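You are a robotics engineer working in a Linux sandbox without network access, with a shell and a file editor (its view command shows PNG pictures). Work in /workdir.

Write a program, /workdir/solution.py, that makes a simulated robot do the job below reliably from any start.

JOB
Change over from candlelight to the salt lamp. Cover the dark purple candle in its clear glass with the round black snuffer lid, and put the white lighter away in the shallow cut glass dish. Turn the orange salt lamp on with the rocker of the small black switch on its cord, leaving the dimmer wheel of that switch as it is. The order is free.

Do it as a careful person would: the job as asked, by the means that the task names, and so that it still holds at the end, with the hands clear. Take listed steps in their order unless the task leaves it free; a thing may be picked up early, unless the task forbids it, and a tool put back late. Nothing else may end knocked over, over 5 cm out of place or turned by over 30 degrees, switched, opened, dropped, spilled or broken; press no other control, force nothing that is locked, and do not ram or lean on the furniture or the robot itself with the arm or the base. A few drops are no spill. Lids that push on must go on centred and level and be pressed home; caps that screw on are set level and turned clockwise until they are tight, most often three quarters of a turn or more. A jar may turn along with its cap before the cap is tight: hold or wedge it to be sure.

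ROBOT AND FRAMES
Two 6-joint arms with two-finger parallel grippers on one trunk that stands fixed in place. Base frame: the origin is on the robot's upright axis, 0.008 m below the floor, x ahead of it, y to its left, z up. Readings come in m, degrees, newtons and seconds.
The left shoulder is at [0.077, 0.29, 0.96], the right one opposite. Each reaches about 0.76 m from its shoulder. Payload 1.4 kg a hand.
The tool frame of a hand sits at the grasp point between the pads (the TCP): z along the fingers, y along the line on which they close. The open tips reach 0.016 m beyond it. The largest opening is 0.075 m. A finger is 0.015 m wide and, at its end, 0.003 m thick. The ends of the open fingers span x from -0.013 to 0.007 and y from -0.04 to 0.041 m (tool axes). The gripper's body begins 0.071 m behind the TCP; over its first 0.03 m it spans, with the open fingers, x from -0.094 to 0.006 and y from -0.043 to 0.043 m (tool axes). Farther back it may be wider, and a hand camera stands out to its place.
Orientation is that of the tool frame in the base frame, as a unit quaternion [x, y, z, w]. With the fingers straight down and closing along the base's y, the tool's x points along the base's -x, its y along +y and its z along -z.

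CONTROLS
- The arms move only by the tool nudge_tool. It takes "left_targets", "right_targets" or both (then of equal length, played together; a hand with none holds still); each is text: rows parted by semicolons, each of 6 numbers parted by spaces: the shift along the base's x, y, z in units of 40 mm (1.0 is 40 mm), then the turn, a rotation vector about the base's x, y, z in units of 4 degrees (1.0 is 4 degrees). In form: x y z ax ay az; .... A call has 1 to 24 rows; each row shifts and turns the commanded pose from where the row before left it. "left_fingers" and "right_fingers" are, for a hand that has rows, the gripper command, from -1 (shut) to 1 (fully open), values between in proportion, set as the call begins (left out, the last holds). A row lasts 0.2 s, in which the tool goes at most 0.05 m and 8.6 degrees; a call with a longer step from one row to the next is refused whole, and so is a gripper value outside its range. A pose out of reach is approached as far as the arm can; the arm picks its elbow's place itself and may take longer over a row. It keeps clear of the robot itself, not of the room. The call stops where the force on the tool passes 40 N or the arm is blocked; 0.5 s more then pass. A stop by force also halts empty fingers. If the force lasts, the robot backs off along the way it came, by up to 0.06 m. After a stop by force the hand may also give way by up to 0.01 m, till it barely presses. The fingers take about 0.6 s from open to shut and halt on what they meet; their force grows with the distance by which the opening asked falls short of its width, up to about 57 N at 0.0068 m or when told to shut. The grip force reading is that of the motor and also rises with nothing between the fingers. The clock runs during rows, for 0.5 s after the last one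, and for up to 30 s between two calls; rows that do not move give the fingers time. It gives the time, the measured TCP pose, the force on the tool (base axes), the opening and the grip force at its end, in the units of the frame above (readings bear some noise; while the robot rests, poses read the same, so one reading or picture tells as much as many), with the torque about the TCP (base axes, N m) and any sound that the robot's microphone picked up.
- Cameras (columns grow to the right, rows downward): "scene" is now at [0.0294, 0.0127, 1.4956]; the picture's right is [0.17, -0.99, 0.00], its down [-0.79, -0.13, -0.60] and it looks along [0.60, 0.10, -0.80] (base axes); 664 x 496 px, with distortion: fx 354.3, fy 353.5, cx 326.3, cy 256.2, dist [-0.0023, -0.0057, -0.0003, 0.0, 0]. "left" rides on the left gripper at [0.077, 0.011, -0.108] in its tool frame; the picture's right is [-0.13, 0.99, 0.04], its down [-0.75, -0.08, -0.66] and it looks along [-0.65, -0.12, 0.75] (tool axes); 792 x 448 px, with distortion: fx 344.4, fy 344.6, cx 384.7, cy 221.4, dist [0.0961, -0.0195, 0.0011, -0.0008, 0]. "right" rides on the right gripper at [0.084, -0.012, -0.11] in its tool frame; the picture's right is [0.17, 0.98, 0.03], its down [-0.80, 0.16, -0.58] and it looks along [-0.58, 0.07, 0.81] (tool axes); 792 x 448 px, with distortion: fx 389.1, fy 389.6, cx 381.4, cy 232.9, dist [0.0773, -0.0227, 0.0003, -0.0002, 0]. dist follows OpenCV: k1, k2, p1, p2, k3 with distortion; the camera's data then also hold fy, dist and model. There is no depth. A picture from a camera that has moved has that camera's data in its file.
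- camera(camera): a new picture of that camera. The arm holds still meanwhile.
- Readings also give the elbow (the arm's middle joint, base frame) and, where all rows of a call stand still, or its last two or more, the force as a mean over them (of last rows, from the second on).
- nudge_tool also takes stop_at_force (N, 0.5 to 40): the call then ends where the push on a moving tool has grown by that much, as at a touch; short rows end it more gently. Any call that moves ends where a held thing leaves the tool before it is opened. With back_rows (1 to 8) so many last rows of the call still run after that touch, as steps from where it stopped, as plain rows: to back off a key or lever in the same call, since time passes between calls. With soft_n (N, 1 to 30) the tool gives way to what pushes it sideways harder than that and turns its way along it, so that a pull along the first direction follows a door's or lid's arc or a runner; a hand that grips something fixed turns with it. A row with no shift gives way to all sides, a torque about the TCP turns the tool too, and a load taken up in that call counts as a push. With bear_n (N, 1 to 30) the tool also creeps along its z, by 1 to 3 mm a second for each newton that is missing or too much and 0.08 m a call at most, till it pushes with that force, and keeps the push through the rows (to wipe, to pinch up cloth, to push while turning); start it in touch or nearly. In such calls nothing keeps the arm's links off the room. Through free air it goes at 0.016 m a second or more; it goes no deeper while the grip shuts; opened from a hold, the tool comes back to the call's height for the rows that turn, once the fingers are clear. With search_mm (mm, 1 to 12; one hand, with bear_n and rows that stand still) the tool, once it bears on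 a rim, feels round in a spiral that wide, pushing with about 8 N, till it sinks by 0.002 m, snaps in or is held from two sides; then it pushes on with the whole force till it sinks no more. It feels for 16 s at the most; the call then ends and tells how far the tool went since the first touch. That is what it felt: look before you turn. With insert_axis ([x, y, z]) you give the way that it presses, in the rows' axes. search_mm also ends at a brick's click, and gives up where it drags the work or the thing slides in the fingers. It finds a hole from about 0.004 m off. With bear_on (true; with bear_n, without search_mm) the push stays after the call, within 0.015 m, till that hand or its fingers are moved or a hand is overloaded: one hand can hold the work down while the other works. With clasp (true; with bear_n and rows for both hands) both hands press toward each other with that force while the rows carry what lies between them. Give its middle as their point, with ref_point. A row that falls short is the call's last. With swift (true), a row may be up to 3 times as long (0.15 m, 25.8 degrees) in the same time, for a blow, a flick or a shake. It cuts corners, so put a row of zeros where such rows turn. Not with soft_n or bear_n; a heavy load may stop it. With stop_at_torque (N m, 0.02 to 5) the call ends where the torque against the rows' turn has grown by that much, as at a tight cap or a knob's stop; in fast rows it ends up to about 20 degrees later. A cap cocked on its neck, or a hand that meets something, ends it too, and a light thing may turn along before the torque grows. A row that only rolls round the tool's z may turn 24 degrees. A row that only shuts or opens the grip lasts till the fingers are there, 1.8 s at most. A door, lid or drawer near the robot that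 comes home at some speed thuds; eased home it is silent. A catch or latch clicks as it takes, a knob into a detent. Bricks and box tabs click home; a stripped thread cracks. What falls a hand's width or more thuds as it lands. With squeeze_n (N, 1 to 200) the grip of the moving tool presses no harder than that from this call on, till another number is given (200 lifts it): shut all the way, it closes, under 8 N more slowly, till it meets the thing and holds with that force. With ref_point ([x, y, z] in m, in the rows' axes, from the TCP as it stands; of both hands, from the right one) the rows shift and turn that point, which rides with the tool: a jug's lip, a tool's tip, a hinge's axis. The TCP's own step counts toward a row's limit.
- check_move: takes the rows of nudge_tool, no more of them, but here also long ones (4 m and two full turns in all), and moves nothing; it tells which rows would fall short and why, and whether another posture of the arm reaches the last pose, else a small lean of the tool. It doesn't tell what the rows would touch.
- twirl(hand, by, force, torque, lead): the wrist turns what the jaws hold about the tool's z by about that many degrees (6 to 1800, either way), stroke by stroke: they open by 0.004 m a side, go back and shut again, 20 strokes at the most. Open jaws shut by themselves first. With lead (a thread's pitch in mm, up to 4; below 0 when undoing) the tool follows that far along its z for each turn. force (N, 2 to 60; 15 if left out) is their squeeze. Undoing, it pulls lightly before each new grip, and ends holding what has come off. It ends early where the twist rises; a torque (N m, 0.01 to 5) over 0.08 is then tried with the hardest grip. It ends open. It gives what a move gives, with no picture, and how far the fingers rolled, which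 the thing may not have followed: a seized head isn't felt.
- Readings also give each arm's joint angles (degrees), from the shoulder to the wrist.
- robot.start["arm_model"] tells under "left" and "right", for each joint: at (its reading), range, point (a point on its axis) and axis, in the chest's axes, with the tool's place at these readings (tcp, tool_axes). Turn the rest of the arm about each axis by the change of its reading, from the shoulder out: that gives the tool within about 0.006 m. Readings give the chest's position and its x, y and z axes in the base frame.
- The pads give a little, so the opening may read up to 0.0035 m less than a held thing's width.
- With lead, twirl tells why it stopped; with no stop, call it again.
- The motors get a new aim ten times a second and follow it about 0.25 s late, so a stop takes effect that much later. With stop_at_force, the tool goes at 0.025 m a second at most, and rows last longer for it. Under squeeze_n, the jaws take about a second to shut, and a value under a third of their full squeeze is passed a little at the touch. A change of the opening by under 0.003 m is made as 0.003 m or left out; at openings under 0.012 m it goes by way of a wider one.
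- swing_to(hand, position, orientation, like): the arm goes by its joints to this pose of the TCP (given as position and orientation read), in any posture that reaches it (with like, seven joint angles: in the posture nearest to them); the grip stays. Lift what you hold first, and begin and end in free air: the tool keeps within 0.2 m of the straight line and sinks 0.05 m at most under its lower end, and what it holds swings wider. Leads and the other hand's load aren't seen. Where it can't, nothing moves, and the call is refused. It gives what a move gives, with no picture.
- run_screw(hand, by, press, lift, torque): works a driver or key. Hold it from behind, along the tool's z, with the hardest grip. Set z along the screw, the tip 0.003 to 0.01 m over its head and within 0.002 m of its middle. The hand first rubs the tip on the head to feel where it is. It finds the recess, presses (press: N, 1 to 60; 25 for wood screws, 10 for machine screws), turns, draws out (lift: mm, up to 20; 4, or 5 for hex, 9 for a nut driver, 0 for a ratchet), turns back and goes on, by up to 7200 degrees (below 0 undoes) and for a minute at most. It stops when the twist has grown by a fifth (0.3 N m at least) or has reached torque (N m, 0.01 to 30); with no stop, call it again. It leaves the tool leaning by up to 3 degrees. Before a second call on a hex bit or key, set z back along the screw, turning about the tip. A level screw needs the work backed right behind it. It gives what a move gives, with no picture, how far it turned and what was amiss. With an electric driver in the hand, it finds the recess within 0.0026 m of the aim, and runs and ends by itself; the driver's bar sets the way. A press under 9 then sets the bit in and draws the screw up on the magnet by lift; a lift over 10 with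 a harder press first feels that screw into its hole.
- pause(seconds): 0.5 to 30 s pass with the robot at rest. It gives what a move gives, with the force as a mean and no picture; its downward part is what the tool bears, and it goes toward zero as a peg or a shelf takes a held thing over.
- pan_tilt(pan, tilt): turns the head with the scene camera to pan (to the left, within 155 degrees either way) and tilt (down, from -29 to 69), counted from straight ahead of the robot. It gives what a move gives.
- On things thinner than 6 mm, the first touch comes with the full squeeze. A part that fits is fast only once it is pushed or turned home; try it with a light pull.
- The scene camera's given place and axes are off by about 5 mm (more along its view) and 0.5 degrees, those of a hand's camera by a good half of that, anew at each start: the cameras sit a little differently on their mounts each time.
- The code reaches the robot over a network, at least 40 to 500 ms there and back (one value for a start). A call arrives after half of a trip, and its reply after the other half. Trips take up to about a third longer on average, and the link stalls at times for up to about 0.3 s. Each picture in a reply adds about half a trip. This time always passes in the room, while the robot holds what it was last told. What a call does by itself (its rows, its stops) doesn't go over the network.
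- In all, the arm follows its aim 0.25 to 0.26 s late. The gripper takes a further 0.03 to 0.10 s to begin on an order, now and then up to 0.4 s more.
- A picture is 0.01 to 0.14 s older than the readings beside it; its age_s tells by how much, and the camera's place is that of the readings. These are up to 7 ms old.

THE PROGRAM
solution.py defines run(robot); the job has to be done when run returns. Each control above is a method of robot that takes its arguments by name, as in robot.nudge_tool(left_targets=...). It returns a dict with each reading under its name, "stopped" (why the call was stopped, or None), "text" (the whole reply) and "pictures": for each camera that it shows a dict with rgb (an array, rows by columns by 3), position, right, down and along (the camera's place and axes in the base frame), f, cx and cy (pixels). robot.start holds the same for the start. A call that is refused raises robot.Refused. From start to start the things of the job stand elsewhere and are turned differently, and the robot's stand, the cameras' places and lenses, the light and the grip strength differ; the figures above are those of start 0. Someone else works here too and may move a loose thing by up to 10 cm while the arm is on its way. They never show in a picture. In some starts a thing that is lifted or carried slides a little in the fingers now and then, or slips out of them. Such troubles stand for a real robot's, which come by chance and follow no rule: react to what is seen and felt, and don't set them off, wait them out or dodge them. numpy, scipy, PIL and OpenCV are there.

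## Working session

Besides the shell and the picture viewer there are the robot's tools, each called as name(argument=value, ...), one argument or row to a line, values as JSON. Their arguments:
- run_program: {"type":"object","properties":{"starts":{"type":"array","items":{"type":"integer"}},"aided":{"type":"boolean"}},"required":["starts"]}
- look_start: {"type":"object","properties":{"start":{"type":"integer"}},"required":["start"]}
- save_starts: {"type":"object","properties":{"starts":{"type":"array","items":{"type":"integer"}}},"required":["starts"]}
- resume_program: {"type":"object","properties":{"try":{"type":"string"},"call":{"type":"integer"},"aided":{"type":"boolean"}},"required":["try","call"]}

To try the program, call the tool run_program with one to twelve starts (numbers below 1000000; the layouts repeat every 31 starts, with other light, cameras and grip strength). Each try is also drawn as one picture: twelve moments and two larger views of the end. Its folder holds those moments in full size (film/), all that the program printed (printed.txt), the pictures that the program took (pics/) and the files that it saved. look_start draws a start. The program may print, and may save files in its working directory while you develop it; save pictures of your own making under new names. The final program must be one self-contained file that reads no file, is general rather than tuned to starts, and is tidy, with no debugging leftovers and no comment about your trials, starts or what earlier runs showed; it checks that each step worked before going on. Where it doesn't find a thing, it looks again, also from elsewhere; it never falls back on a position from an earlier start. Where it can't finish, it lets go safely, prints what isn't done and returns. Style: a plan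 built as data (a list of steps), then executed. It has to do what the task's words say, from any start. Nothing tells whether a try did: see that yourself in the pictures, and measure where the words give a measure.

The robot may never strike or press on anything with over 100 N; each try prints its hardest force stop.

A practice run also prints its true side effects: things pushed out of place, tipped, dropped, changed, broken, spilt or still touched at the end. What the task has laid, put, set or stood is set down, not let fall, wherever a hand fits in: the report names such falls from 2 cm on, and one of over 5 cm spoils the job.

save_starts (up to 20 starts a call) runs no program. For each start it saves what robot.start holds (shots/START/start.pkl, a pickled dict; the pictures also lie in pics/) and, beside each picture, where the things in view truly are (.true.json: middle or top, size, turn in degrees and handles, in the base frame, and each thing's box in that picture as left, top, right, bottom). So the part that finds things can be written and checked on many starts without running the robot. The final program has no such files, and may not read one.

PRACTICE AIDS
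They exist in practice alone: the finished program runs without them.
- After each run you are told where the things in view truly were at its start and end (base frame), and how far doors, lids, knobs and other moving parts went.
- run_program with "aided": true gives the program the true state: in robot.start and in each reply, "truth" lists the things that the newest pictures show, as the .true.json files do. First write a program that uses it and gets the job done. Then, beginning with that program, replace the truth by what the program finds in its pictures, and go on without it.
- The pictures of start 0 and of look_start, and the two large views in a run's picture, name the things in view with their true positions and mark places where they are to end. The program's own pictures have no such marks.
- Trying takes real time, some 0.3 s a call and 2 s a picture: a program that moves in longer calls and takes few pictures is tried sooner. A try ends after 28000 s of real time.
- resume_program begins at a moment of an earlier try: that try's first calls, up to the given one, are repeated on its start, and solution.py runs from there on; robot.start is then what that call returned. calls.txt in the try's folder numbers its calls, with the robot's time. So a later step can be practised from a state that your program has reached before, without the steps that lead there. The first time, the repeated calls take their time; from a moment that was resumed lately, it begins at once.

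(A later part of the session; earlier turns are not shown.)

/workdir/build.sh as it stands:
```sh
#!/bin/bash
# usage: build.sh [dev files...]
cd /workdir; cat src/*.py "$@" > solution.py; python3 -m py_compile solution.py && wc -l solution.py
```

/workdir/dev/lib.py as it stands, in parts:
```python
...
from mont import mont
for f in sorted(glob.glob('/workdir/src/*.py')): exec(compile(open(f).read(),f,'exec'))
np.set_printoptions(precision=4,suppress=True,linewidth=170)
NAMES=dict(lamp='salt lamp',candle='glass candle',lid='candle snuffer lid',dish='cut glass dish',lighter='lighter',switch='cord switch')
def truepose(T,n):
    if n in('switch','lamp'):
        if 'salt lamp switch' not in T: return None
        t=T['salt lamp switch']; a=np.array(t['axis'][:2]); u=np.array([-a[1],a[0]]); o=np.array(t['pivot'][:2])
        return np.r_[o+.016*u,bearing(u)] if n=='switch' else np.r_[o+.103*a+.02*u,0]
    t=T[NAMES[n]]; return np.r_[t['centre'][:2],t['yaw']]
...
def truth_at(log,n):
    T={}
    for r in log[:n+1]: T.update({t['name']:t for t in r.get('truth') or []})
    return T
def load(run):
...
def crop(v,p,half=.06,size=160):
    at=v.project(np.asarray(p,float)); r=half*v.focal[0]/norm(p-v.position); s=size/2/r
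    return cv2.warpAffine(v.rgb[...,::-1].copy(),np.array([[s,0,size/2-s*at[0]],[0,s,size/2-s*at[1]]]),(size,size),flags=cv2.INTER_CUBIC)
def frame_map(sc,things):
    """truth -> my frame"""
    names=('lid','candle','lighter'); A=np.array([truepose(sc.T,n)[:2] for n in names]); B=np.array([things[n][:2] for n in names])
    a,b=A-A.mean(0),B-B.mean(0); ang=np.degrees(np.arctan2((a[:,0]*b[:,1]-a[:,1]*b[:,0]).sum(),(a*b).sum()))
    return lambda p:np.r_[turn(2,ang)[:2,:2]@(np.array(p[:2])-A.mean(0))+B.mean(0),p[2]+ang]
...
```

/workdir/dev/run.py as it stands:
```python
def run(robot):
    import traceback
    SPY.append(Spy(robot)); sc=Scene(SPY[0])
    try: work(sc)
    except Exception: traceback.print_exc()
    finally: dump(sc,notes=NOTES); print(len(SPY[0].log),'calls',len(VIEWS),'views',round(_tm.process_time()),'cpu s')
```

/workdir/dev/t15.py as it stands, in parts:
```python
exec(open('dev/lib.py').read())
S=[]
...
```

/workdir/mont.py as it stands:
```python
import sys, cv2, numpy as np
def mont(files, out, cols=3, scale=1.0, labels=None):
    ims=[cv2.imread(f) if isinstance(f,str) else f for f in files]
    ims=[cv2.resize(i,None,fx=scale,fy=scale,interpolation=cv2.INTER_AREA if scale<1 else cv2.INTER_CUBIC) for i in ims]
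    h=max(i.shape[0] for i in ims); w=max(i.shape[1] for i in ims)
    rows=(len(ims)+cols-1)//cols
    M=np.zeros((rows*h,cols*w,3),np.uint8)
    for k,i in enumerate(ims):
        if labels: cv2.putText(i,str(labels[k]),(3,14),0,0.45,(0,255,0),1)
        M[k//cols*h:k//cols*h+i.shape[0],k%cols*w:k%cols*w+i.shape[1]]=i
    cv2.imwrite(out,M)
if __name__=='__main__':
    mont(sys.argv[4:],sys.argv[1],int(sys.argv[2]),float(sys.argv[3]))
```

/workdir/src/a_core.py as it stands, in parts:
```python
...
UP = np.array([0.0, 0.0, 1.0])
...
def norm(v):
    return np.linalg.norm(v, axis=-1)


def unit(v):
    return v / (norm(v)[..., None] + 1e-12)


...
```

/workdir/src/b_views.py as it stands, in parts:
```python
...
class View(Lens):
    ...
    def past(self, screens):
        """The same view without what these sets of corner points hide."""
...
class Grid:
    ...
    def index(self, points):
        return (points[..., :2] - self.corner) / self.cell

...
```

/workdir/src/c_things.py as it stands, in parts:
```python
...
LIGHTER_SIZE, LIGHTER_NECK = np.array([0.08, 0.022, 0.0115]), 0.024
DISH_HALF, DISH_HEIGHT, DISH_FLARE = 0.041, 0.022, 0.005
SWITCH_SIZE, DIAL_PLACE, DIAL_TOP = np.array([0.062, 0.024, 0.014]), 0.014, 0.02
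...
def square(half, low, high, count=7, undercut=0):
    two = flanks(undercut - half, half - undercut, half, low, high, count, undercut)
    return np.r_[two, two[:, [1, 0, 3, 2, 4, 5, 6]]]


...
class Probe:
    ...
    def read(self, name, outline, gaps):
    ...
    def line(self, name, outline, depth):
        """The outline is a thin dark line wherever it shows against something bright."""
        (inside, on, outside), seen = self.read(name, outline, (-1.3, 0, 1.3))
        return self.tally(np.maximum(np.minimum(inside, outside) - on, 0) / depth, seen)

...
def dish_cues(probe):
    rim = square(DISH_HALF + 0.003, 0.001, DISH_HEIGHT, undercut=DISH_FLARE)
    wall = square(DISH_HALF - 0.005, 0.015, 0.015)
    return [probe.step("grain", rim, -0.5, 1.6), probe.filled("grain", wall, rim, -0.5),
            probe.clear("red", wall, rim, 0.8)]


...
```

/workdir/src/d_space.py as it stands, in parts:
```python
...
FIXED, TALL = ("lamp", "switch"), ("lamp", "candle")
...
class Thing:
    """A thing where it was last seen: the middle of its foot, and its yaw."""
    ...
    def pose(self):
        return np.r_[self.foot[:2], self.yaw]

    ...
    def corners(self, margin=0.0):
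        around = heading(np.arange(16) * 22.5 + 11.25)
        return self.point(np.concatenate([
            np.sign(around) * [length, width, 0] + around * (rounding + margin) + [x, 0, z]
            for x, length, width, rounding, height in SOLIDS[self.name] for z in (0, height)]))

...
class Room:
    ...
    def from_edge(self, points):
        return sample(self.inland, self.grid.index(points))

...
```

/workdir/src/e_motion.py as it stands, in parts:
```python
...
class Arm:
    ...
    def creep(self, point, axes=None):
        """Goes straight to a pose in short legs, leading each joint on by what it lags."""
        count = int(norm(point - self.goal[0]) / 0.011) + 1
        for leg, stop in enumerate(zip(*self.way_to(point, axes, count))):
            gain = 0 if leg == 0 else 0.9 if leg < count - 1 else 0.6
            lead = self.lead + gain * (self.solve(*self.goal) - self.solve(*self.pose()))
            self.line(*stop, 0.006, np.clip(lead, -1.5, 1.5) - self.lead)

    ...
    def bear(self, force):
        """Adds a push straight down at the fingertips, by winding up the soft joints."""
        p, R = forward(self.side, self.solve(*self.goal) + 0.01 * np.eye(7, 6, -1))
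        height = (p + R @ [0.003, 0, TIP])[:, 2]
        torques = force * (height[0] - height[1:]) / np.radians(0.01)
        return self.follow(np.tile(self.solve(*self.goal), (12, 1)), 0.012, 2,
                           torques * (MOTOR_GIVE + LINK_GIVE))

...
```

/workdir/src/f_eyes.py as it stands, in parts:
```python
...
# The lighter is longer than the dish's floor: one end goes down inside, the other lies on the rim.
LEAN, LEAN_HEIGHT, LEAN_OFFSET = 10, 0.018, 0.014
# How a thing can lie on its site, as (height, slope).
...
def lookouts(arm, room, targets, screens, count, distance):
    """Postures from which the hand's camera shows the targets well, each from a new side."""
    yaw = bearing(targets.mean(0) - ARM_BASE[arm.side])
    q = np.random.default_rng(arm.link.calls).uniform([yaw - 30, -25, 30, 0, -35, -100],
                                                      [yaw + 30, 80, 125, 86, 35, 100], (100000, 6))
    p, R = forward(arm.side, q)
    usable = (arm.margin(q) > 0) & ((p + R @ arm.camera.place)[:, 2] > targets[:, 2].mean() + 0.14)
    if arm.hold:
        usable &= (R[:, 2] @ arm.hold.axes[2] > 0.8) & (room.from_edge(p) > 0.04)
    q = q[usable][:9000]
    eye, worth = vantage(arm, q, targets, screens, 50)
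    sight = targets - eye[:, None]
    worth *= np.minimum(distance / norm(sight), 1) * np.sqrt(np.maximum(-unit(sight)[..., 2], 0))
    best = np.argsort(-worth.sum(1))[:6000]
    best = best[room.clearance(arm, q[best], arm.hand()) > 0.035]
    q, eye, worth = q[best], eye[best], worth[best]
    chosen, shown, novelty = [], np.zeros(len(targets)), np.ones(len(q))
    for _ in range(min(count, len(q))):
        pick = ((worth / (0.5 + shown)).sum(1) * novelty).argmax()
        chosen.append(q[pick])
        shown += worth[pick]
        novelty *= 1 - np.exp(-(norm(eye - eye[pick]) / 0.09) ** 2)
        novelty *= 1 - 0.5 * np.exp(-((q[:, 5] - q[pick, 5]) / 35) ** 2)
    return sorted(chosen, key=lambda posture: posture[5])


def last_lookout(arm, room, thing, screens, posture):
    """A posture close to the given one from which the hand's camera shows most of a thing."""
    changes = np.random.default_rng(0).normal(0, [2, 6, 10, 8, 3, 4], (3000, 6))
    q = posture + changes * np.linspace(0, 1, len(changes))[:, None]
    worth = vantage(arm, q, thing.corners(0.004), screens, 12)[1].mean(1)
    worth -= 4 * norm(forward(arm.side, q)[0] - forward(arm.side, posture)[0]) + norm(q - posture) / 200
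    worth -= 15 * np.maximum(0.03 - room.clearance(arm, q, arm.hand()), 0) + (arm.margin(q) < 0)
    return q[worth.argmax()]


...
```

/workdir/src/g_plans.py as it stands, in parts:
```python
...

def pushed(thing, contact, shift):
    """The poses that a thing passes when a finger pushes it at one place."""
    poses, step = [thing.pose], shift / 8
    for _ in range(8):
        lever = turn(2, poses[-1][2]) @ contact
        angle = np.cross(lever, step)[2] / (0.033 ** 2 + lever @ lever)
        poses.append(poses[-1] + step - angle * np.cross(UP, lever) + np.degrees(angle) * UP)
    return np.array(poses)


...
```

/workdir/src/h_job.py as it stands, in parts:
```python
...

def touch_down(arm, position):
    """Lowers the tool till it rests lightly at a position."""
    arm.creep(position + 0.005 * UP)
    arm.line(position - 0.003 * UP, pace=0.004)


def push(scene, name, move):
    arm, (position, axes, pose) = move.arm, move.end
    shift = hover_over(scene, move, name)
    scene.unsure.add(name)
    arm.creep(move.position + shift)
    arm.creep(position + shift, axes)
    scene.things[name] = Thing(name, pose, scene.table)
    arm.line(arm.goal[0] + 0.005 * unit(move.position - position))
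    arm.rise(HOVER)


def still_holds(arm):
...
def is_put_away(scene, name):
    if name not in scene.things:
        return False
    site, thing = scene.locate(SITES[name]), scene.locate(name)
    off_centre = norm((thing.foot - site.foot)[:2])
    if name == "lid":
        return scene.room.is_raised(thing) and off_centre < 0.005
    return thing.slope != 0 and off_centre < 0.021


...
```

```bash
cd /workdir && cat > dev/ed.py <<'E'
def sub(f,a,b,n=1):
    f=f if '/' in f else __import__('glob').glob('/workdir/src/'+f+'_*.py')[0]
    s=open(f).read(); assert s.count(a)>=1,(f,a); open(f,'w').write(s.replace(a,b) if n==0 else s.replace(a,b,n))
def span(f,a,b,new):
    f=f if '/' in f else __import__('glob').glob('/workdir/src/'+f+'_*.py')[0]
    s=open(f).read(); i=s.index(a); j=s.index(b,i) if b else len(s); open(f,'w').write(s[:i]+new+s[j:])
E
python3 - <<'E'
exec(open('/workdir/dev/ed.py').read())
sub('c',"0.041, 0.022, 0.005","0.041, 0.022, 0.013")
sub('c',"square(DISH_HALF + 0.003, 0.001, DISH_HEIGHT, undercut","square(DISH_HALF + 0.004, 0.001, DISH_HEIGHT - 0.003, undercut")
sub('e',"""            gain = 0 if leg == 0 else 0.9 if leg < count - 1 else 0.6
            lead = self.lead + gain * (""","""            lead = self.lead + 0.55 * (leg > 0) * (""")
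sub('f',"10, 0.018, 0.014","10, 0.018, 0.015")
sub('f',"[2, 6, 10, 8, 3, 4]","[0, 6, 10, 8, 3, 4]")
sub('f',"        usable &= (R[:, 2] @ arm.hold.axes[2] > 0.8) & (room.from_edge(p) > 0.04)\n","        usable &= (R[:, 2] @ arm.hold.axes[2] > 0.8) & (room.from_edge(p) > 0.04)\n        usable &= p[:, 2] < room.table + 0.17\n")
span('h',"def touch_down","def push",'''def touch_down(arm, position):
    """Lowers the tool till it rests lightly at a position, anew if it lands beside it."""
    aim = position
    for tries_left in (2, 1, 0):
        arm.creep(aim + 0.005 * UP)
        lead = arm.lead
        arm.line(aim - 0.002 * UP, pace=0.004)
        if arm.pose()[0][2] > aim[2] + 0.001:
            arm.bear(1.5)
        miss = (arm.pose()[0] - position) * [1, 1, 0]
        if norm(miss) < 0.003 or not tries_left:
            return
        aim = aim - 0.7 * miss
        arm.line(aim + 0.025 * UP, lead=lead - arm.lead)


''')
sub('h',"off_centre < 0.005","off_centre < 0.006")
E
cat > dev/brief.py <<'E'
import pickle,sys,glob,numpy as np
def f(x):
    if isinstance(x,np.ndarray): return '['+' '.join('%g'%v for v in x)+']'
    if isinstance(x,(tuple,list)): return ' '.join(f(y) for y in x)
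    if isinstance(x,dict): return '%s c%g t%d'%(x['side'],x['cost'],x['tilt'])
    return str(x)
N=dict(lid='candle snuffer lid',lighter='lighter',candle='glass candle',dish='cut glass dish')
for run in [r for a in sys.argv[1:] for r in sorted(glob.glob('runs/'+a))]:
    d=pickle.load(open(run+'/log.pkl','rb')); L=d['log']; out=[]; TT=[];T={}; off=[]
    for r in L: T={**T,**{t['name']:t for t in r.get('truth') or []}}; TT.append(T)
    def st(i,n):
        if N[n] not in TT[i]: return ''
        a,b=TT[i][N[n]],TT[i][N['candle' if n=='lid' else 'dish']]; e=(np.array(a['centre'])-b['centre'])*1000
        return '{d%.0f z%.0f t%.0f}'%(np.hypot(*e[:2]),e[2],a['tilt'])
    n0=min([n[0] for n in d['notes'] if n[2]=='find'],default=0)
    for n in d['notes']:
        i,v,k,x=n[:4]
        if k=='find':
            e=x[1][:2]-TT[i][N[x[0]]]['centre'][:2] if x[1] is not None and N.get(x[0]) in TT[i] else None
            if i==n0 and x[1] is not None:
                if e is not None: off.append(e)
                continue
            out.append('%d/v%d find %s '%(i,v,x[0])+('None' if x[1] is None else 's%.2f h%.0f'%(x[3],(x[1][2]-d['table'])*1000)+('' if e is None else ' e'+f(((e-np.mean(off,0))*1000).round())+(st(i,x[0]) if x[0] in('lid','lighter') else ''))))
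        elif k=='sight_offset': out.append('v%d %s %s'%(v,x[0][:3],'None' if x[1] is None else f(x[1].round())))
        elif k=='fingers': out.append('grip%.1f'%(x[1]*1000))
        elif k=='follow':
            if abs(x[2]).max()>22: out.append('%d LAG%s'%(i,f(x[2].round())))
        else: out.append('%d %s %s'%(i,k.replace('plan_',''),f(x)[:90]))
    print('==',run[5:],'L%d'%(int(run.split('start')[1])%31),len(L),'calls:',' | '.join(out))
E
./build.sh dev/logger.py dev/run.py
```

```text
1826 solution.py
```

run_program(
  starts=[9,0,7,30,4,17],
  aided=true,
)

```text
start 9: the program ran to its end; ended at 234 s after 117 calls; force stops 0; side effects: none; picture: runs/021_start9/film.png
truly, at the start (base frame, m): candle snuffer lid middle [0.508, 0.026, 0.768], turned -89.0 degrees; glass candle middle [0.633, -0.107, 0.793], turned -11.0 degrees; lighter middle [0.708, -0.031, 0.761], turned 152.0 degrees; cut glass dish middle [0.612, 0.099, 0.766], turned -149.0 degrees; salt lamp switch middle [0.738, -0.208, 0.77], turned to -12.0 degrees (shut -12.0, open 12.0); lipstick cap middle [0.424, 0.12, 0.805], turned -169.0 degrees; lipstick cap middle [0.46, 0.09, 0.805], turned -149.0 degrees; lipstick middle [0.424, 0.12, 0.788], turned -169.0 degrees; lipstick middle [0.46, 0.09, 0.788], turned -149.0 degrees; lipstick cap middle [0.518, 0.192, 0.805], turned 180.0 degrees; lipstick middle [0.518, 0.192, 0.788], turned 180.0 degrees; palette lid middle [0.598, 0.238, 0.766], turned to -0.0 degrees (shut 0.0, open 135.0); eyeshadow palette middle [0.598, 0.238, 0.759], turned -82.0 degrees; eyeshadow pot lid middle [0.661, 0.187, 0.775], turned -137.0 degrees; eyeshadow pot middle [0.661, 0.187, 0.766], turned -137.0 degrees; lighter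 button middle [0.678, -0.008, 0.761], slid to -0.0 (shut 0.0, open 0.004)
truly, at the end (base frame, m): candle snuffer lid middle [0.633, -0.107, 0.844], turned -113.0 degrees; glass candle middle [0.633, -0.107, 0.793], turned -11.0 degrees; lighter middle [0.603, 0.096, 0.78], turned -140.0 degrees; cut glass dish middle [0.615, 0.101, 0.766], turned -149.0 degrees; salt lamp switch middle [0.738, -0.207, 0.77], turned to 12.0 degrees (shut -12.0, open 12.0); lipstick cap middle [0.424, 0.12, 0.805], turned -169.0 degrees; lipstick middle [0.424, 0.12, 0.788], turned -169.0 degrees; lipstick cap middle [0.518, 0.192, 0.805], turned 180.0 degrees; lipstick cap middle [0.46, 0.09, 0.805], turned -149.0 degrees; lipstick middle [0.518, 0.192, 0.788], turned 180.0 degrees; lipstick middle [0.46, 0.09, 0.788], turned -149.0 degrees; palette lid middle [0.598, 0.238, 0.766], turned to -0.0 degrees (shut 0.0, open 135.0); eyeshadow palette middle [0.598, 0.238, 0.759], turned -82.0 degrees; lighter button middle [0.571, 0.077, 0.786], slid to -0.0 (shut 0.0, open 0.004)
truly, parts that move: salt lamp switch turns from -12 (shut) to 12 (open) degrees: -12 at the start, -12 to 12 on the way, 12 at the end; palette lid turns from 0 (shut) to 135 (open) degrees: -0 at the start, -0 to -0 on the way, -0 at the end; lighter button slides from 0 (shut) to 4 (open) mm: -0 at the start, -0 to -0 on the way, -0 at the end; dimmer dial turns from -120 (shut) to 120 (open) degrees: 120 at the start, 120 to 120 on the way, 120 at the end
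118 calls 31 views 26 cpu s

start 0: the program ran to its end; ended at 255 s after 147 calls; force stops 0; side effects: none; picture: runs/021_start0/film.png
truly, at the start (base frame, m): candle snuffer lid middle [0.497, 0.099, 0.781], turned -46.0 degrees; glass candle middle [0.595, 0.013, 0.806], turned 65.0 degrees; lighter middle [0.689, -0.005, 0.774], turned 113.0 degrees; cut glass dish middle [0.6, 0.14, 0.779], turned -143.0 degrees; lipstick cap middle [0.4, 0.164, 0.817], turned -129.0 degrees; lipstick middle [0.4, 0.164, 0.801], turned -129.0 degrees; lipstick cap middle [0.462, 0.197, 0.817], turned -134.0 degrees; lipstick middle [0.462, 0.197, 0.801], turned -134.0 degrees; lipstick cap middle [0.492, 0.239, 0.817], turned -124.0 degrees; palette lid middle [0.563, 0.328, 0.778], turned to -0.0 degrees (shut 0.0, open 135.0); eyeshadow palette middle [0.563, 0.328, 0.772], turned -37.0 degrees; eyeshadow pot lid middle [0.643, 0.292, 0.788], turned -97.0 degrees; eyeshadow pot middle [0.643, 0.292, 0.778], turned -97.0 degrees; lighter button middle [0.68, 0.031, 0.774], slid to -0.0 (shut 0.0, open 0.004)
truly, at the end (base frame, m): candle snuffer lid middle [0.594, 0.01, 0.857], turned -70.0 degrees; glass candle middle [0.595, 0.013, 0.806], turned 65.0 degrees; lighter middle [0.586, 0.134, 0.792], turned -170.0 degrees; cut glass dish middle [0.6, 0.14, 0.779], turned -143.0 degrees; salt lamp switch middle [0.774, -0.144, 0.782], turned to 12.0 degrees (shut -12.0, open 12.0); lipstick cap middle [0.4, 0.164, 0.817], turned -129.0 degrees; lipstick cap middle [0.462, 0.197, 0.817], turned -134.0 degrees; lipstick middle [0.4, 0.164, 0.801], turned -129.0 degrees; lipstick cap middle [0.492, 0.239, 0.817], turned -124.0 degrees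; lipstick middle [0.462, 0.197, 0.801], turned -134.0 degrees; lipstick middle [0.492, 0.239, 0.801], turned -124.0 degrees; palette lid middle [0.563, 0.328, 0.778], turned to -0.0 degrees (shut 0.0, open 135.0); eyeshadow palette middle [0.563, 0.328, 0.772], turned -37.0 degrees; lighter button middle [0.549, 0.134, 0.798], slid to -0.0 (shut 0.0, open 0.004); eyeshadow pot lid middle [0.643, 0.292, 0.788], turned -97.0 degrees; swatch card middle [0.628, 0.383, 0.768], turned -124.0 degrees
truly, parts that move: palette lid turns from 0 (shut) to 135 (open) degrees: -0 at the start, -0 to -0 on the way, -0 at the end; lighter button slides from 0 (shut) to 4 (open) mm: -0 at the start, -0 to -0 on the way, -0 at the end; salt lamp switch turns from -12 (shut) to 12 (open) degrees: -12 at the start, -12 to 12 on the way, 12 at the end; dimmer dial turns from -120 (shut) to 120 (open) degrees: 120 at the start, 120 to 120 on the way, 120 at the end
148 calls 33 views 31 cpu s

start 7: the program ran to its end; ended at 281 s after 137 calls; force stops 0; side effects: none; picture: runs/021_start7/film.png
truly, at the start (base frame, m): candle snuffer lid middle [0.322, 0.439, 0.783], turned -173.0 degrees; glass candle middle [0.52, 0.484, 0.808], turned 159.0 degrees; lighter middle [0.411, 0.491, 0.775], turned -110.0 degrees; cut glass dish middle [0.314, 0.531, 0.781], turned -98.0 degrees; salt lamp switch middle [0.662, 0.447, 0.784], turned to -12.0 degrees (shut -12.0, open 12.0); lipstick cap middle [0.171, 0.476, 0.819], turned -130.0 degrees; lipstick cap middle [0.203, 0.515, 0.819], turned -106.0 degrees; lipstick middle [0.203, 0.515, 0.803], turned -106.0 degrees; lighter button middle [0.392, 0.458, 0.775], slid to -0.0 (shut 0.0, open 0.004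); lipstick cap middle [0.23, 0.562, 0.819], turned -96.0 degrees; palette lid middle [0.184, 0.668, 0.781], turned to -0.0 degrees (shut 0.0, open 135.0); eyeshadow palette middle [0.184, 0.668, 0.774], turned -14.0 degrees; makeup sponge middle [0.404, 0.654, 0.788]; eyeshadow pot lid middle [0.285, 0.69, 0.79], turned -58.0 degrees; eyeshadow pot middle [0.285, 0.69, 0.78], turned -58.0 degrees; dimmer dial middle [0.632, 0.445, 0.788], turned to 120.0 degrees (shut -120.0, open 120.0)
truly, at the end (base frame, m): candle snuffer lid middle [0.523, 0.485, 0.859], turned 169.0 degrees; glass candle middle [0.52, 0.484, 0.808], turned 159.0 degrees; lighter middle [0.303, 0.522, 0.794], turned -138.0 degrees; cut glass dish middle [0.314, 0.531, 0.781], turned -98.0 degrees; salt lamp switch middle [0.662, 0.447, 0.784], turned to 12.0 degrees (shut -12.0, open 12.0); lipstick cap middle [0.171, 0.476, 0.819], turned -130.0 degrees; lipstick cap middle [0.203, 0.515, 0.819], turned -106.0 degrees; lipstick cap middle [0.23, 0.562, 0.819], turned -96.0 degrees; lipstick middle [0.203, 0.515, 0.803], turned -106.0 degrees; palette lid middle [0.184, 0.668, 0.781], turned to -0.0 degrees (shut 0.0, open 135.0); eyeshadow pot lid middle [0.285, 0.69, 0.79], turned -58.0 degrees; eyeshadow pot middle [0.285, 0.69, 0.78], turned -58.0 degrees; nail polish cap middle [0.357, 0.691, 0.807], turned -100.0 degrees; nail polish bottle middle [0.357, 0.691, 0.787], turned -100.0 degrees; makeup sponge middle [0.404, 0.654, 0.788]; foundation cap middle [0.464, 0.766, 0.847], turned -111.0 degrees
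truly, parts that move: salt lamp switch turns from -12 (shut) to 12 (open) degrees: -12 at the start, -12 to 12 on the way, 12 at the end; lighter button slides from 0 (shut) to 4 (open) mm: -0 at the start, -0 to -0 on the way, -0 at the end; palette lid turns from 0 (shut) to 135 (open) degrees: -0 at the start, -0 to -0 on the way, -0 at the end; dimmer dial turns from -120 (shut) to 120 (open) degrees: 120 at the start, 120 to 120 on the way, 120 at the end
138 calls 33 views 16 cpu s

start 30: the program ran to its end; ended at 521 s after 250 calls; force stops 0; side effects: none; picture: runs/021_start30/film.png
truly, at the start (base frame, m): candle snuffer lid middle [0.668, 0.093, 0.779], turned 126.0 degrees; glass candle middle [0.595, -0.042, 0.804], turned -122.0 degrees; lighter middle [0.729, -0.016, 0.772], turned -24.0 degrees; cut glass dish middle [0.54, 0.029, 0.777], turned -136.0 degrees; salt lamp switch middle [0.784, -0.238, 0.78], turned to -12.0 degrees (shut -12.0, open 12.0); lipstick cap middle [0.466, 0.126, 0.815], turned -166.0 degrees; lipstick middle [0.466, 0.126, 0.799], turned -166.0 degrees; lipstick cap middle [0.533, 0.15, 0.815], turned -113.0 degrees; lipstick middle [0.533, 0.15, 0.799], turned -113.0 degrees; lipstick cap middle [0.591, 0.105, 0.815], turned -120.0 degrees; lipstick middle [0.591, 0.105, 0.799], turned -120.0 degrees; palette lid middle [0.599, 0.213, 0.777], turned to -0.0 degrees (shut 0.0, open 135.0); eyeshadow palette middle [0.599, 0.213, 0.77], turned -31.0 degrees; dimmer dial middle [0.763, -0.216, 0.784], turned to 120.0 degrees (shut -120.0, open 120.0); eyeshadow pot lid middle [0.71, 0.172, 0.786], turned -177.0 degrees; eyeshadow pot middle [0.71, 0.172, 0.777], turned -177.0 degrees
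truly, at the end (base frame, m): candle snuffer lid middle [0.596, -0.042, 0.855], turned 96.0 degrees; glass candle middle [0.595, -0.042, 0.804], turned -122.0 degrees; lighter middle [0.526, 0.03, 0.79], turned 0.0 degrees; cut glass dish middle [0.541, 0.031, 0.777], turned -138.0 degrees; salt lamp switch middle [0.783, -0.237, 0.78], turned to 12.0 degrees (shut -12.0, open 12.0); lipstick cap middle [0.466, 0.126, 0.815], turned -166.0 degrees; lipstick middle [0.466, 0.126, 0.799], turned -166.0 degrees; lipstick cap middle [0.533, 0.15, 0.815], turned -113.0 degrees; lipstick middle [0.533, 0.15, 0.799], turned -113.0 degrees; palette lid middle [0.599, 0.213, 0.777], turned to -0.0 degrees (shut 0.0, open 135.0); eyeshadow palette middle [0.599, 0.213, 0.77], turned -31.0 degrees; lipstick cap middle [0.591, 0.105, 0.815], turned -120.0 degrees; lipstick middle [0.591, 0.105, 0.799], turned -120.0 degrees
truly, parts that move: salt lamp switch turns from -12 (shut) to 12 (open) degrees: -12 at the start, -12 to 12 on the way, 12 at the end; palette lid turns from 0 (shut) to 135 (open) degrees: -0 at the start, -0 to -0 on the way, -0 at the end; dimmer dial turns from -120 (shut) to 120 (open) degrees: 120 at the start, 120 to 120 on the way, 120 at the end; lighter button slides from 0 (shut) to 4 (open) mm: -0 at the start, -0 to -0 on the way, -0 at the end
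Setback: the lighter is no longer where it was
251 calls 58 views 50 cpu s

start 4: the program ran to its end; ended at 815 s after 377 calls; force stops 0; side effects: none; picture: runs/021_start4/film.png
truly, at the start (base frame, m): candle snuffer lid middle [0.497, -0.033, 0.765], turned -131.0 degrees; glass candle middle [0.591, -0.116, 0.79], turned -129.0 degrees; lighter middle [0.698, -0.066, 0.758], turned -93.0 degrees; cut glass dish middle [0.592, 0.052, 0.763], turned -117.0 degrees; salt lamp switch middle [0.728, -0.252, 0.766], turned to -12.0 degrees (shut -12.0, open 12.0); lipstick cap middle [0.355, 0.082, 0.801], turned -82.0 degrees; lipstick middle [0.355, 0.082, 0.785], turned -82.0 degrees; lipstick cap middle [0.441, 0.129, 0.801], turned -159.0 degrees; lipstick middle [0.441, 0.129, 0.785], turned -159.0 degrees; lipstick cap middle [0.479, 0.092, 0.801], turned -148.0 degrees; lipstick middle [0.479, 0.092, 0.785], turned -148.0 degrees; palette lid middle [0.55, 0.22, 0.763], turned to -0.0 degrees (shut 0.0, open 135.0); eyeshadow palette middle [0.55, 0.22, 0.756], turned -65.0 degrees; dimmer dial middle [0.705, -0.231, 0.77], turned to 120.0 degrees (shut -120.0, open 120.0); eyeshadow pot lid middle [0.652, 0.2, 0.772], turned -118.0 degrees; cord switch middle [0.716, -0.241, 0.759], turned 137.0 degrees
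truly, at the end (base frame, m): candle snuffer lid middle [0.591, -0.118, 0.841], turned -143.0 degrees; glass candle middle [0.591, -0.116, 0.79], turned -129.0 degrees; lighter middle [0.58, 0.053, 0.776], turned 7.0 degrees; cut glass dish middle [0.592, 0.052, 0.763], turned -117.0 degrees; salt lamp switch middle [0.729, -0.252, 0.766], turned to 12.0 degrees (shut -12.0, open 12.0); lipstick cap middle [0.355, 0.082, 0.801], turned -82.0 degrees; lipstick cap middle [0.441, 0.129, 0.801], turned -159.0 degrees; lipstick middle [0.355, 0.082, 0.785], turned -82.0 degrees; lipstick middle [0.441, 0.129, 0.785], turned -159.0 degrees; lipstick cap middle [0.479, 0.092, 0.801], turned -148.0 degrees; lipstick middle [0.479, 0.092, 0.785], turned -148.0 degrees; palette lid middle [0.55, 0.22, 0.763], turned to -0.0 degrees (shut 0.0, open 135.0); eyeshadow palette middle [0.55, 0.22, 0.756], turned -65.0 degrees; swatch card middle [0.615, 0.284, 0.752], turned -128.0 degrees
truly, parts that move: salt lamp switch turns from -12 (shut) to 12 (open) degrees: -12 at the start, -12 to 12 on the way, 12 at the end; palette lid turns from 0 (shut) to 135 (open) degrees: -0 at the start, -0 to -0 on the way, -0 at the end; dimmer dial turns from -120 (shut) to 120 (open) degrees: 120 at the start, 120 to 120 on the way, 120 at the end; lighter button slides from 0 (shut) to 4 (open) mm: -0 at the start, -0 to -0 on the way, -0 at the end
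Setback: the lighter is no longer where it was
Setback: the lighter is no longer where it was
Setback: the lighter is no longer where it was
Setback: the lighter is no longer where it was
Setback: the lighter is no longer where it was
Setback: the lighter is no longer where it was
Setback: the lid is nowhere in sight
378 calls 116 views 77 cpu s

start 17: the program ran to its end; ended at 532 s after 276 calls; force stops 0; side effects: none; picture: runs/021_start17/film.png
truly, at the start (base frame, m): candle snuffer lid middle [0.528, 0.12, 0.779], turned 171.0 degrees; glass candle middle [0.615, 0.074, 0.804], turned 47.0 degrees; lighter middle [0.717, 0.067, 0.772], turned -34.0 degrees; cut glass dish middle [0.623, 0.209, 0.777], turned -143.0 degrees; lipstick cap middle [0.452, 0.204, 0.815], turned -116.0 degrees; lipstick middle [0.452, 0.204, 0.799], turned -116.0 degrees; lipstick cap middle [0.458, 0.288, 0.815], turned 177.0 degrees; lipstick middle [0.458, 0.288, 0.799], turned 177.0 degrees; lipstick cap middle [0.544, 0.258, 0.815], turned -149.0 degrees; lipstick middle [0.544, 0.258, 0.799], turned -149.0 degrees; palette lid middle [0.617, 0.344, 0.777], turned to -0.0 degrees (shut 0.0, open 135.0); eyeshadow palette middle [0.617, 0.344, 0.77], turned -85.0 degrees; eyeshadow pot lid middle [0.677, 0.313, 0.786], turned -116.0 degrees; eyeshadow pot middle [0.677, 0.313, 0.776], turned -116.0 degrees; nail polish cap middle [0.735, 0.282, 0.803], turned -152.0 degrees; makeup sponge middle [0.735, 0.222, 0.785]
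truly, at the end (base frame, m): candle snuffer lid middle [0.614, 0.073, 0.855], turned 163.0 degrees; glass candle middle [0.615, 0.074, 0.804], turned 47.0 degrees; lighter middle [0.727, 0.084, 0.772], turned -44.0 degrees; cut glass dish middle [0.623, 0.209, 0.777], turned -143.0 degrees; salt lamp switch middle [0.732, -0.109, 0.78], turned to 12.0 degrees (shut -12.0, open 12.0); lipstick cap middle [0.458, 0.288, 0.815], turned 177.0 degrees; lipstick middle [0.458, 0.288, 0.799], turned 177.0 degrees; lipstick cap middle [0.452, 0.204, 0.815], turned -116.0 degrees; lipstick middle [0.452, 0.204, 0.799], turned -116.0 degrees; lipstick cap middle [0.544, 0.258, 0.815], turned -149.0 degrees; lipstick middle [0.544, 0.258, 0.799], turned -149.0 degrees; palette lid middle [0.617, 0.344, 0.777], turned to -0.0 degrees (shut 0.0, open 135.0); eyeshadow palette middle [0.617, 0.344, 0.77], turned -85.0 degrees
truly, parts that move: palette lid turns from 0 (shut) to 135 (open) degrees: -0 at the start, -0 to -0 on the way, -0 at the end; salt lamp switch turns from -12 (shut) to 12 (open) degrees: -12 at the start, -12 to 12 on the way, 12 at the end; dimmer dial turns from -120 (shut) to 120 (open) degrees: 120 at the start, 120 to 120 on the way, 120 at the end; lighter button slides from 0 (shut) to 4 (open) mm: -0 at the start, -0 to -0 on the way, -0 at the end
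Setback: the lighter is no longer where it was
Setback: the lighter is no longer where it was
Setback: the lighter is out of reach
Setback: the lighter is out of reach
Setback: the lighter is out of reach
Setback: the lighter is out of reach
Setback: the lighter is out of reach
Not done: put the lighter in the dish
277 calls 79 views 58 cpu s
```

```bash
cd /workdir && python3 dev/brief.py '021_*'
```

```text
== 021_start0 L0 148 calls: 37 taking NONE | 37 push r c12.2 t61 | v16 lig [-2 -1 -4] | 61/v19 find lighter s0.91 h-0 e[-1 -2]{d118 z-5 t0} | 61 taking l c7.9 t43 | v20 lig [2 4 -5] | grip21.6 | 80 setting l c1 t33 | v21 dis [-1 -1 -1] | 97/v24 find lighter s0.87 h18 e[-0 1]{d15 z13 t10} | 98 lamp_glows False | 98 press r c4.7 t59 | v26 swi None | 117 lamp_glows True | 117 taking l c4.2 t36 | v28 lid [0 1 0] | grip15.6 | 129 setting l c3.3 t36 | v29 can [0 -1 1] | 146/v32 find lid s0.80 h76 e[1 0]{d3 z51 t0}
== 021_start17 L17 277 calls: 38 taking NONE | 38 push r c20.7 t61 | v16 lig None | 50/v19 find lighter s0.72 h0 e[-1 -2]{d170 z-5 t0} | 67/v22 find lighter s0.82 h0 e[1 -2]{d167 z-5 t0} | 67 taking NONE | 67 push r c21.2 t64 | v23 lig [-3 3 -4] | 86/v26 find lighter s0.61 h18 e[-92 93]{d166 z-5 t0} | 86 taking l c4.7 t33 | v27 lig None | 96/v30 find lighter None | 104/v34 find lighter s0.68 h0 e[-1 2]{d166 z-5 t0} | 111/v37 find lighter s0.81 h0 e[-1 3]{d166 z-5 t0} | 111 SETBACK the lighter is no longer where it was | 111 taking NONE | 111 push l c22.4 t58 | v38 lig [-1 -4 -1] | 131/v41 find lighter s0.62 h0 e[1 -1]{d163 z-5 t0} | 131 taking NONE | 131 push l c20.9 t52 | v42 lig [0 4 -2] | 149/v45 find lighter s0.64 h0 e[0 5]{d163 z-5 t0} | 149 taking NONE | 149 push l c20.6 t54 | v46 lig None | 158/v49 find lighter s0.70 h0 e[0 1]{d163 z-5 t0} | 176/v52 find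 lighter s0.36 h22 e[-140 150]{d163 z-5 t0} | 176 taking l c5.3 t18 | v53 lig None | 185/v56 find lighter None | 194/v60 find lighter None | 201/v63 find lighter s0.58 h0 e[-265 336]{d163 z-5 t0} | 208/v66 find lighter s0.54 h18 e[-58 196]{d163 z-5 t0} | 208 SETBACK the lighter is no longer where it was | 208 taking NONE | 208 SETBACK the lighter is out of reach | 208 taking NONE | 208 SETBACK the lighter is out of reach | 208 taking NONE | 208 SETBACK the lighter is out of reach | 208 taking NONE | 208 SETBACK the lighter is out of reach | 208 taking NONE | 208 SETBACK the lighter is out of reach | 209 lamp_glows False | 209 press r c2.3 t42 | v68 swi [-2 3 -2] | 229 lamp_glows True | 229 taking l c4.2 t36 | v71 lid [-0 1 -1] | grip15.9 | 240 setting l c3.4 t35 | v72 can None | 248/v75 find candle s0.84 h0 e[0 1] | 275/v78 find lid s0.89 h76 e[1 -0]{d1 z51 t0}
== 021_start30 L30 251 calls: 37 taking NONE | 37 push l c17.6 t52 | v16 lig [-2 2 -4] | 60/v19 find lighter s0.57 h-0 e[-3 1]{d197 z-5 t0} | 60 taking NONE | 60 push l c17 t49 | v20 lig [-1 -2 -1] | 79/v23 find lighter s0.44 h-0 e[2 1]{d201 z-5 t0} | 79 taking NONE | 79 push r c16.4 t58 | v24 lig [-2 2 -3] | 100/v27 find lighter s0.73 h-0 e[-3 1]{d208 z-5 t0} | 100 taking NONE | 100 push r c14.6 t54 | v28 lig [-2 4 -2] | 119/v31 find lighter s0.54 h-0 e[-1 -1]{d209 z-5 t0} | 119 taking r c9.4 t52 | v32 lig None | 128/v35 find lighter s0.68 h-0 e[-1 2]{d209 z-5 t0} | grip21.8 | 139 setting r c0.2 t43 | v36 dis [-1 -2 -2] | 156/v39 find lighter s0.13 h-0 e[69 -107]{d24 z14 t12} | 156 taking r c4.1 t40 | v40 lig None | 165/v43 find lighter s0.87 h18 e[1 -3]{d24 z14 t12} | 165 SETBACK the lighter is no longer where it was | 165 taking l c0.6 t27 | v44 lig [-2 3 -2] | grip21.8 | 179 setting l c0 t18 | v45 dis [0 -1 0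] | 198/v48 find lighter s0.56 h18 e[4 -3]{d15 z13 t10} | 202 lamp_glows False | 202 press r c4.7 t59 | v51 swi None | 219 lamp_glows True | 219 taking l c5.3 t43 | v53 lid [-2 3 -3] | grip15.6 | 232 setting l c3.9 t42 | v54 can [0 1 -0] | 249/v57 find lid s0.80 h76 e[1 -1]{d1 z51 t0}
== 021_start4 L4 378 calls: 37 taking NONE | 37 push l c11.9 t61 | v16 lig None | 49/v19 find lighter s0.18 h22 e[-174 92]{d159 z-5 t0} | 49 SETBACK the lighter is no longer where it was | 49 taking l c0.9 t18 | v20 lig None | 59/v23 find lighter None | 66/v27 find lighter s0.49 h0 e[-142 267]{d159 z-5 t0} | 74/v30 find lighter s0.06 h22 e[-94 71]{d159 z-5 t0} | 74 SETBACK the lighter is no longer where it was | 74 taking l c1.2 t36 | v31 lig None | 83/v34 find lighter s0.03 h22 e[-44 165]{d159 z-5 t0} | 83 SETBACK the lighter is no longer where it was | 83 taking l c12.2 t27 | v35 lig None | 93/v38 find lighter None | 101/v42 find lighter None | 108/v45 find lighter None | 115/v48 find lighter s0.64 h0 e[-0 4]{d159 z-5 t0} | 122/v51 find lighter s0.53 h0 e[-1 -0]{d159 z-5 t0} | 122 SETBACK the lighter is no longer where it was | 122 taking NONE | 122 push l c11.5 t58 | v52 lig None | 134/v55 find lighter s0.75 h0 e[4 1]{d159 z-5 t0} | 134 SETBACK the lighter is no longer where it was | 134 taking NONE | 134 push l c11.6 t58 | v56 lig None | 144/v59 find lighter s0.70 h0 e[13 -0]{d159 z-5 t0} | 144 SETBACK the lighter is no longer where it was | 144 taking NONE | 144 push l c15.2 t61 | v60 lig [2 -1 1] | 165/v63 find lighter s0.83 h0 e[8 -0]{d138 z-5 t0} | 165 taking l c13.8 t53 | 165 push l c9.5 t54 | v64 lig [2 2 3] | 186/v67 find lighter s0.83 h0 e[-2 1]{d112 z-5 t0} | 186 taking l c5.6 t41 | v68 lig None | 195/v71 find lighter s0.89 h0 e[2 2]{d112 z-5 t0} | grip22.2 | 205 setting l c0.7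 t32 | v72 dis None | 213/v75 find dish s0.89 h0 e[-1 2] | 230/v78 find lighter s0.73 h18 e[-2 -1]{d12 z13 t11} | 231 lamp_glows False | 231 press r c2.7 t48 | v80 swi None | 250 lamp_glows False | 250 press r c2.8 t48 | v82 swi None | 266 lamp_glows False | 266 press r c2.7 t48 | v84 swi None | 288 lamp_glows True | 288 taking r c3.9 t27 | v86 lid [-2 -1 -2] | grip15.6 | 300 setting r c3.3 t27 | v87 can [-2 0 -1] | 317/v90 find lid None | 325/v94 find lid s0.80 h76 e[0 1]{d2 z51 t0} | 332/v97 find lid None | 339/v100 find lid None | 346/v103 find lid None | 353/v106 find lid None | 360/v109 find lid None | 367/v112 find lid None | 367 SETBACK the lid is nowhere in sight | 375/v115 find lid s0.83 h76 e[2 0]{d2 z51 t0}
== 021_start7 L7 138 calls: 21 taking l c0.1 t1 | v9 lig [1 0 0] | grip21.5 | 34 setting l c0 t12 | v10 dis [2 -0 0] | 52/v13 find lighter s0.95 h18 e[3 1]{d14 z13 t10} | 53 lamp_glows False | 53 press l c3.3 t46 | v15 swi [2 1 2] | 74 lamp_glows False | 74 press l c3.4 t46 | v18 swi None | 94 lamp_glows True | 94 taking l c3.6 t18 | v21 lid [1 0 1] | grip15.7 | 105 setting l c3.4 t19 | v22 can [4 1 2] | 121/v25 find lid None | 129/v29 find lid s0.86 h76 e[2 1]{d3 z51 t0} | 136/v32 find lid s0.88 h76 e[1 2]{d3 z51 t0}
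== 021_start9 L9 118 calls: 38 taking r c10.2 t51 | v16 lig [-0 0 -1] | grip22.1 | 51 setting r c1.8 t42 | v17 dis [0 2 2] | 68/v20 find lighter s0.94 h18 e[2 1]{d13 z14 t10} | 71 lamp_glows False | 71 press r c2.5 t34 | v23 swi [3 2 -0] | 87 lamp_glows True | 87 taking r c4 t32 | v26 lid [0 0 0] | grip16.0 | 98 setting r c3.2 t32 | v27 can [-0 2 0] | 116/v30 find lid s0.84 h76 e[2 1]{d0 z51 t0}
```

```bash
cd /workdir && cat > dev/t16.py <<'E'
exec(open('dev/lib.py').read())
# crops round the true place: run:name:v,v,v ...
ims=[]
for a in sys.argv[1:]:
    run,n,ks=a.split(':'); sc=load('runs/'+run); th={}
    for x in sc.d['notes']:
        if x[2]=='find' and x[3][1] is not None: th.setdefault(x[3][0],x[3][1][[0,1,3]])
    for k in map(int,ks.split(',')):
        v=sc.V[k]
        if sc.T:
            T=truth_at(sc.log,v.ncall); p=frame_map(sc,th)(truepose(T,n)); z=sc.table+(T[NAMES[n]]['centre'][2]-T['glass candle']['centre'][2]+.038 if n!='switch' else .01)
        else:
            f=[x[3][1] for x in sc.d['notes'] if x[2]=='find' and x[3][0]==n and x[3][1] is not None and x[1]<=max(k+2,16)][-1]; p=f[:2]; z=f[2]+.01
        P=np.r_[p[:2],z]; w=copy(v); w.rgb=v.rgb.copy()
        fr=v.past([Thing(t,th[t],sc.table).corners(-.003) for t in TALL if n not in TALL+('lid',)]).free
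        cv2.drawContours(w.rgb,cv2.findContours((fr<.5).astype(np.uint8),1,1)[0],-1,(255,0,255))
        im=crop(w,P,.07,170); s=P-v.position
        cv2.putText(im,'%s v%d %s e%.0f d%.0f'%(run.split('start')[1],k,v.camera[0],np.degrees(np.arcsin(-unit(s)[2])),norm(s)*100),(2,12),0,.42,(0,255,0)); ims.append(im)
ims+=[ims[0]*0]*(-len(ims)%7)
cv2.imwrite('tmp.png',np.vstack([np.hstack(ims[i:i+7]) for i in range(0,len(ims),7)]))
E
python3 dev/t16.py 021_start4:lighter:16,17,18,19,52,56,68 021_start17:lighter:16,24,25,26,50,51,52 021_start30:lighter:21,22,23,32,37,38,39 021_start4:lid:88,89,90 021_start4:switch:80 021_start0:switch:26 021_start4:dish:72 021_start17:candle:72
```

```text
(no output)
```

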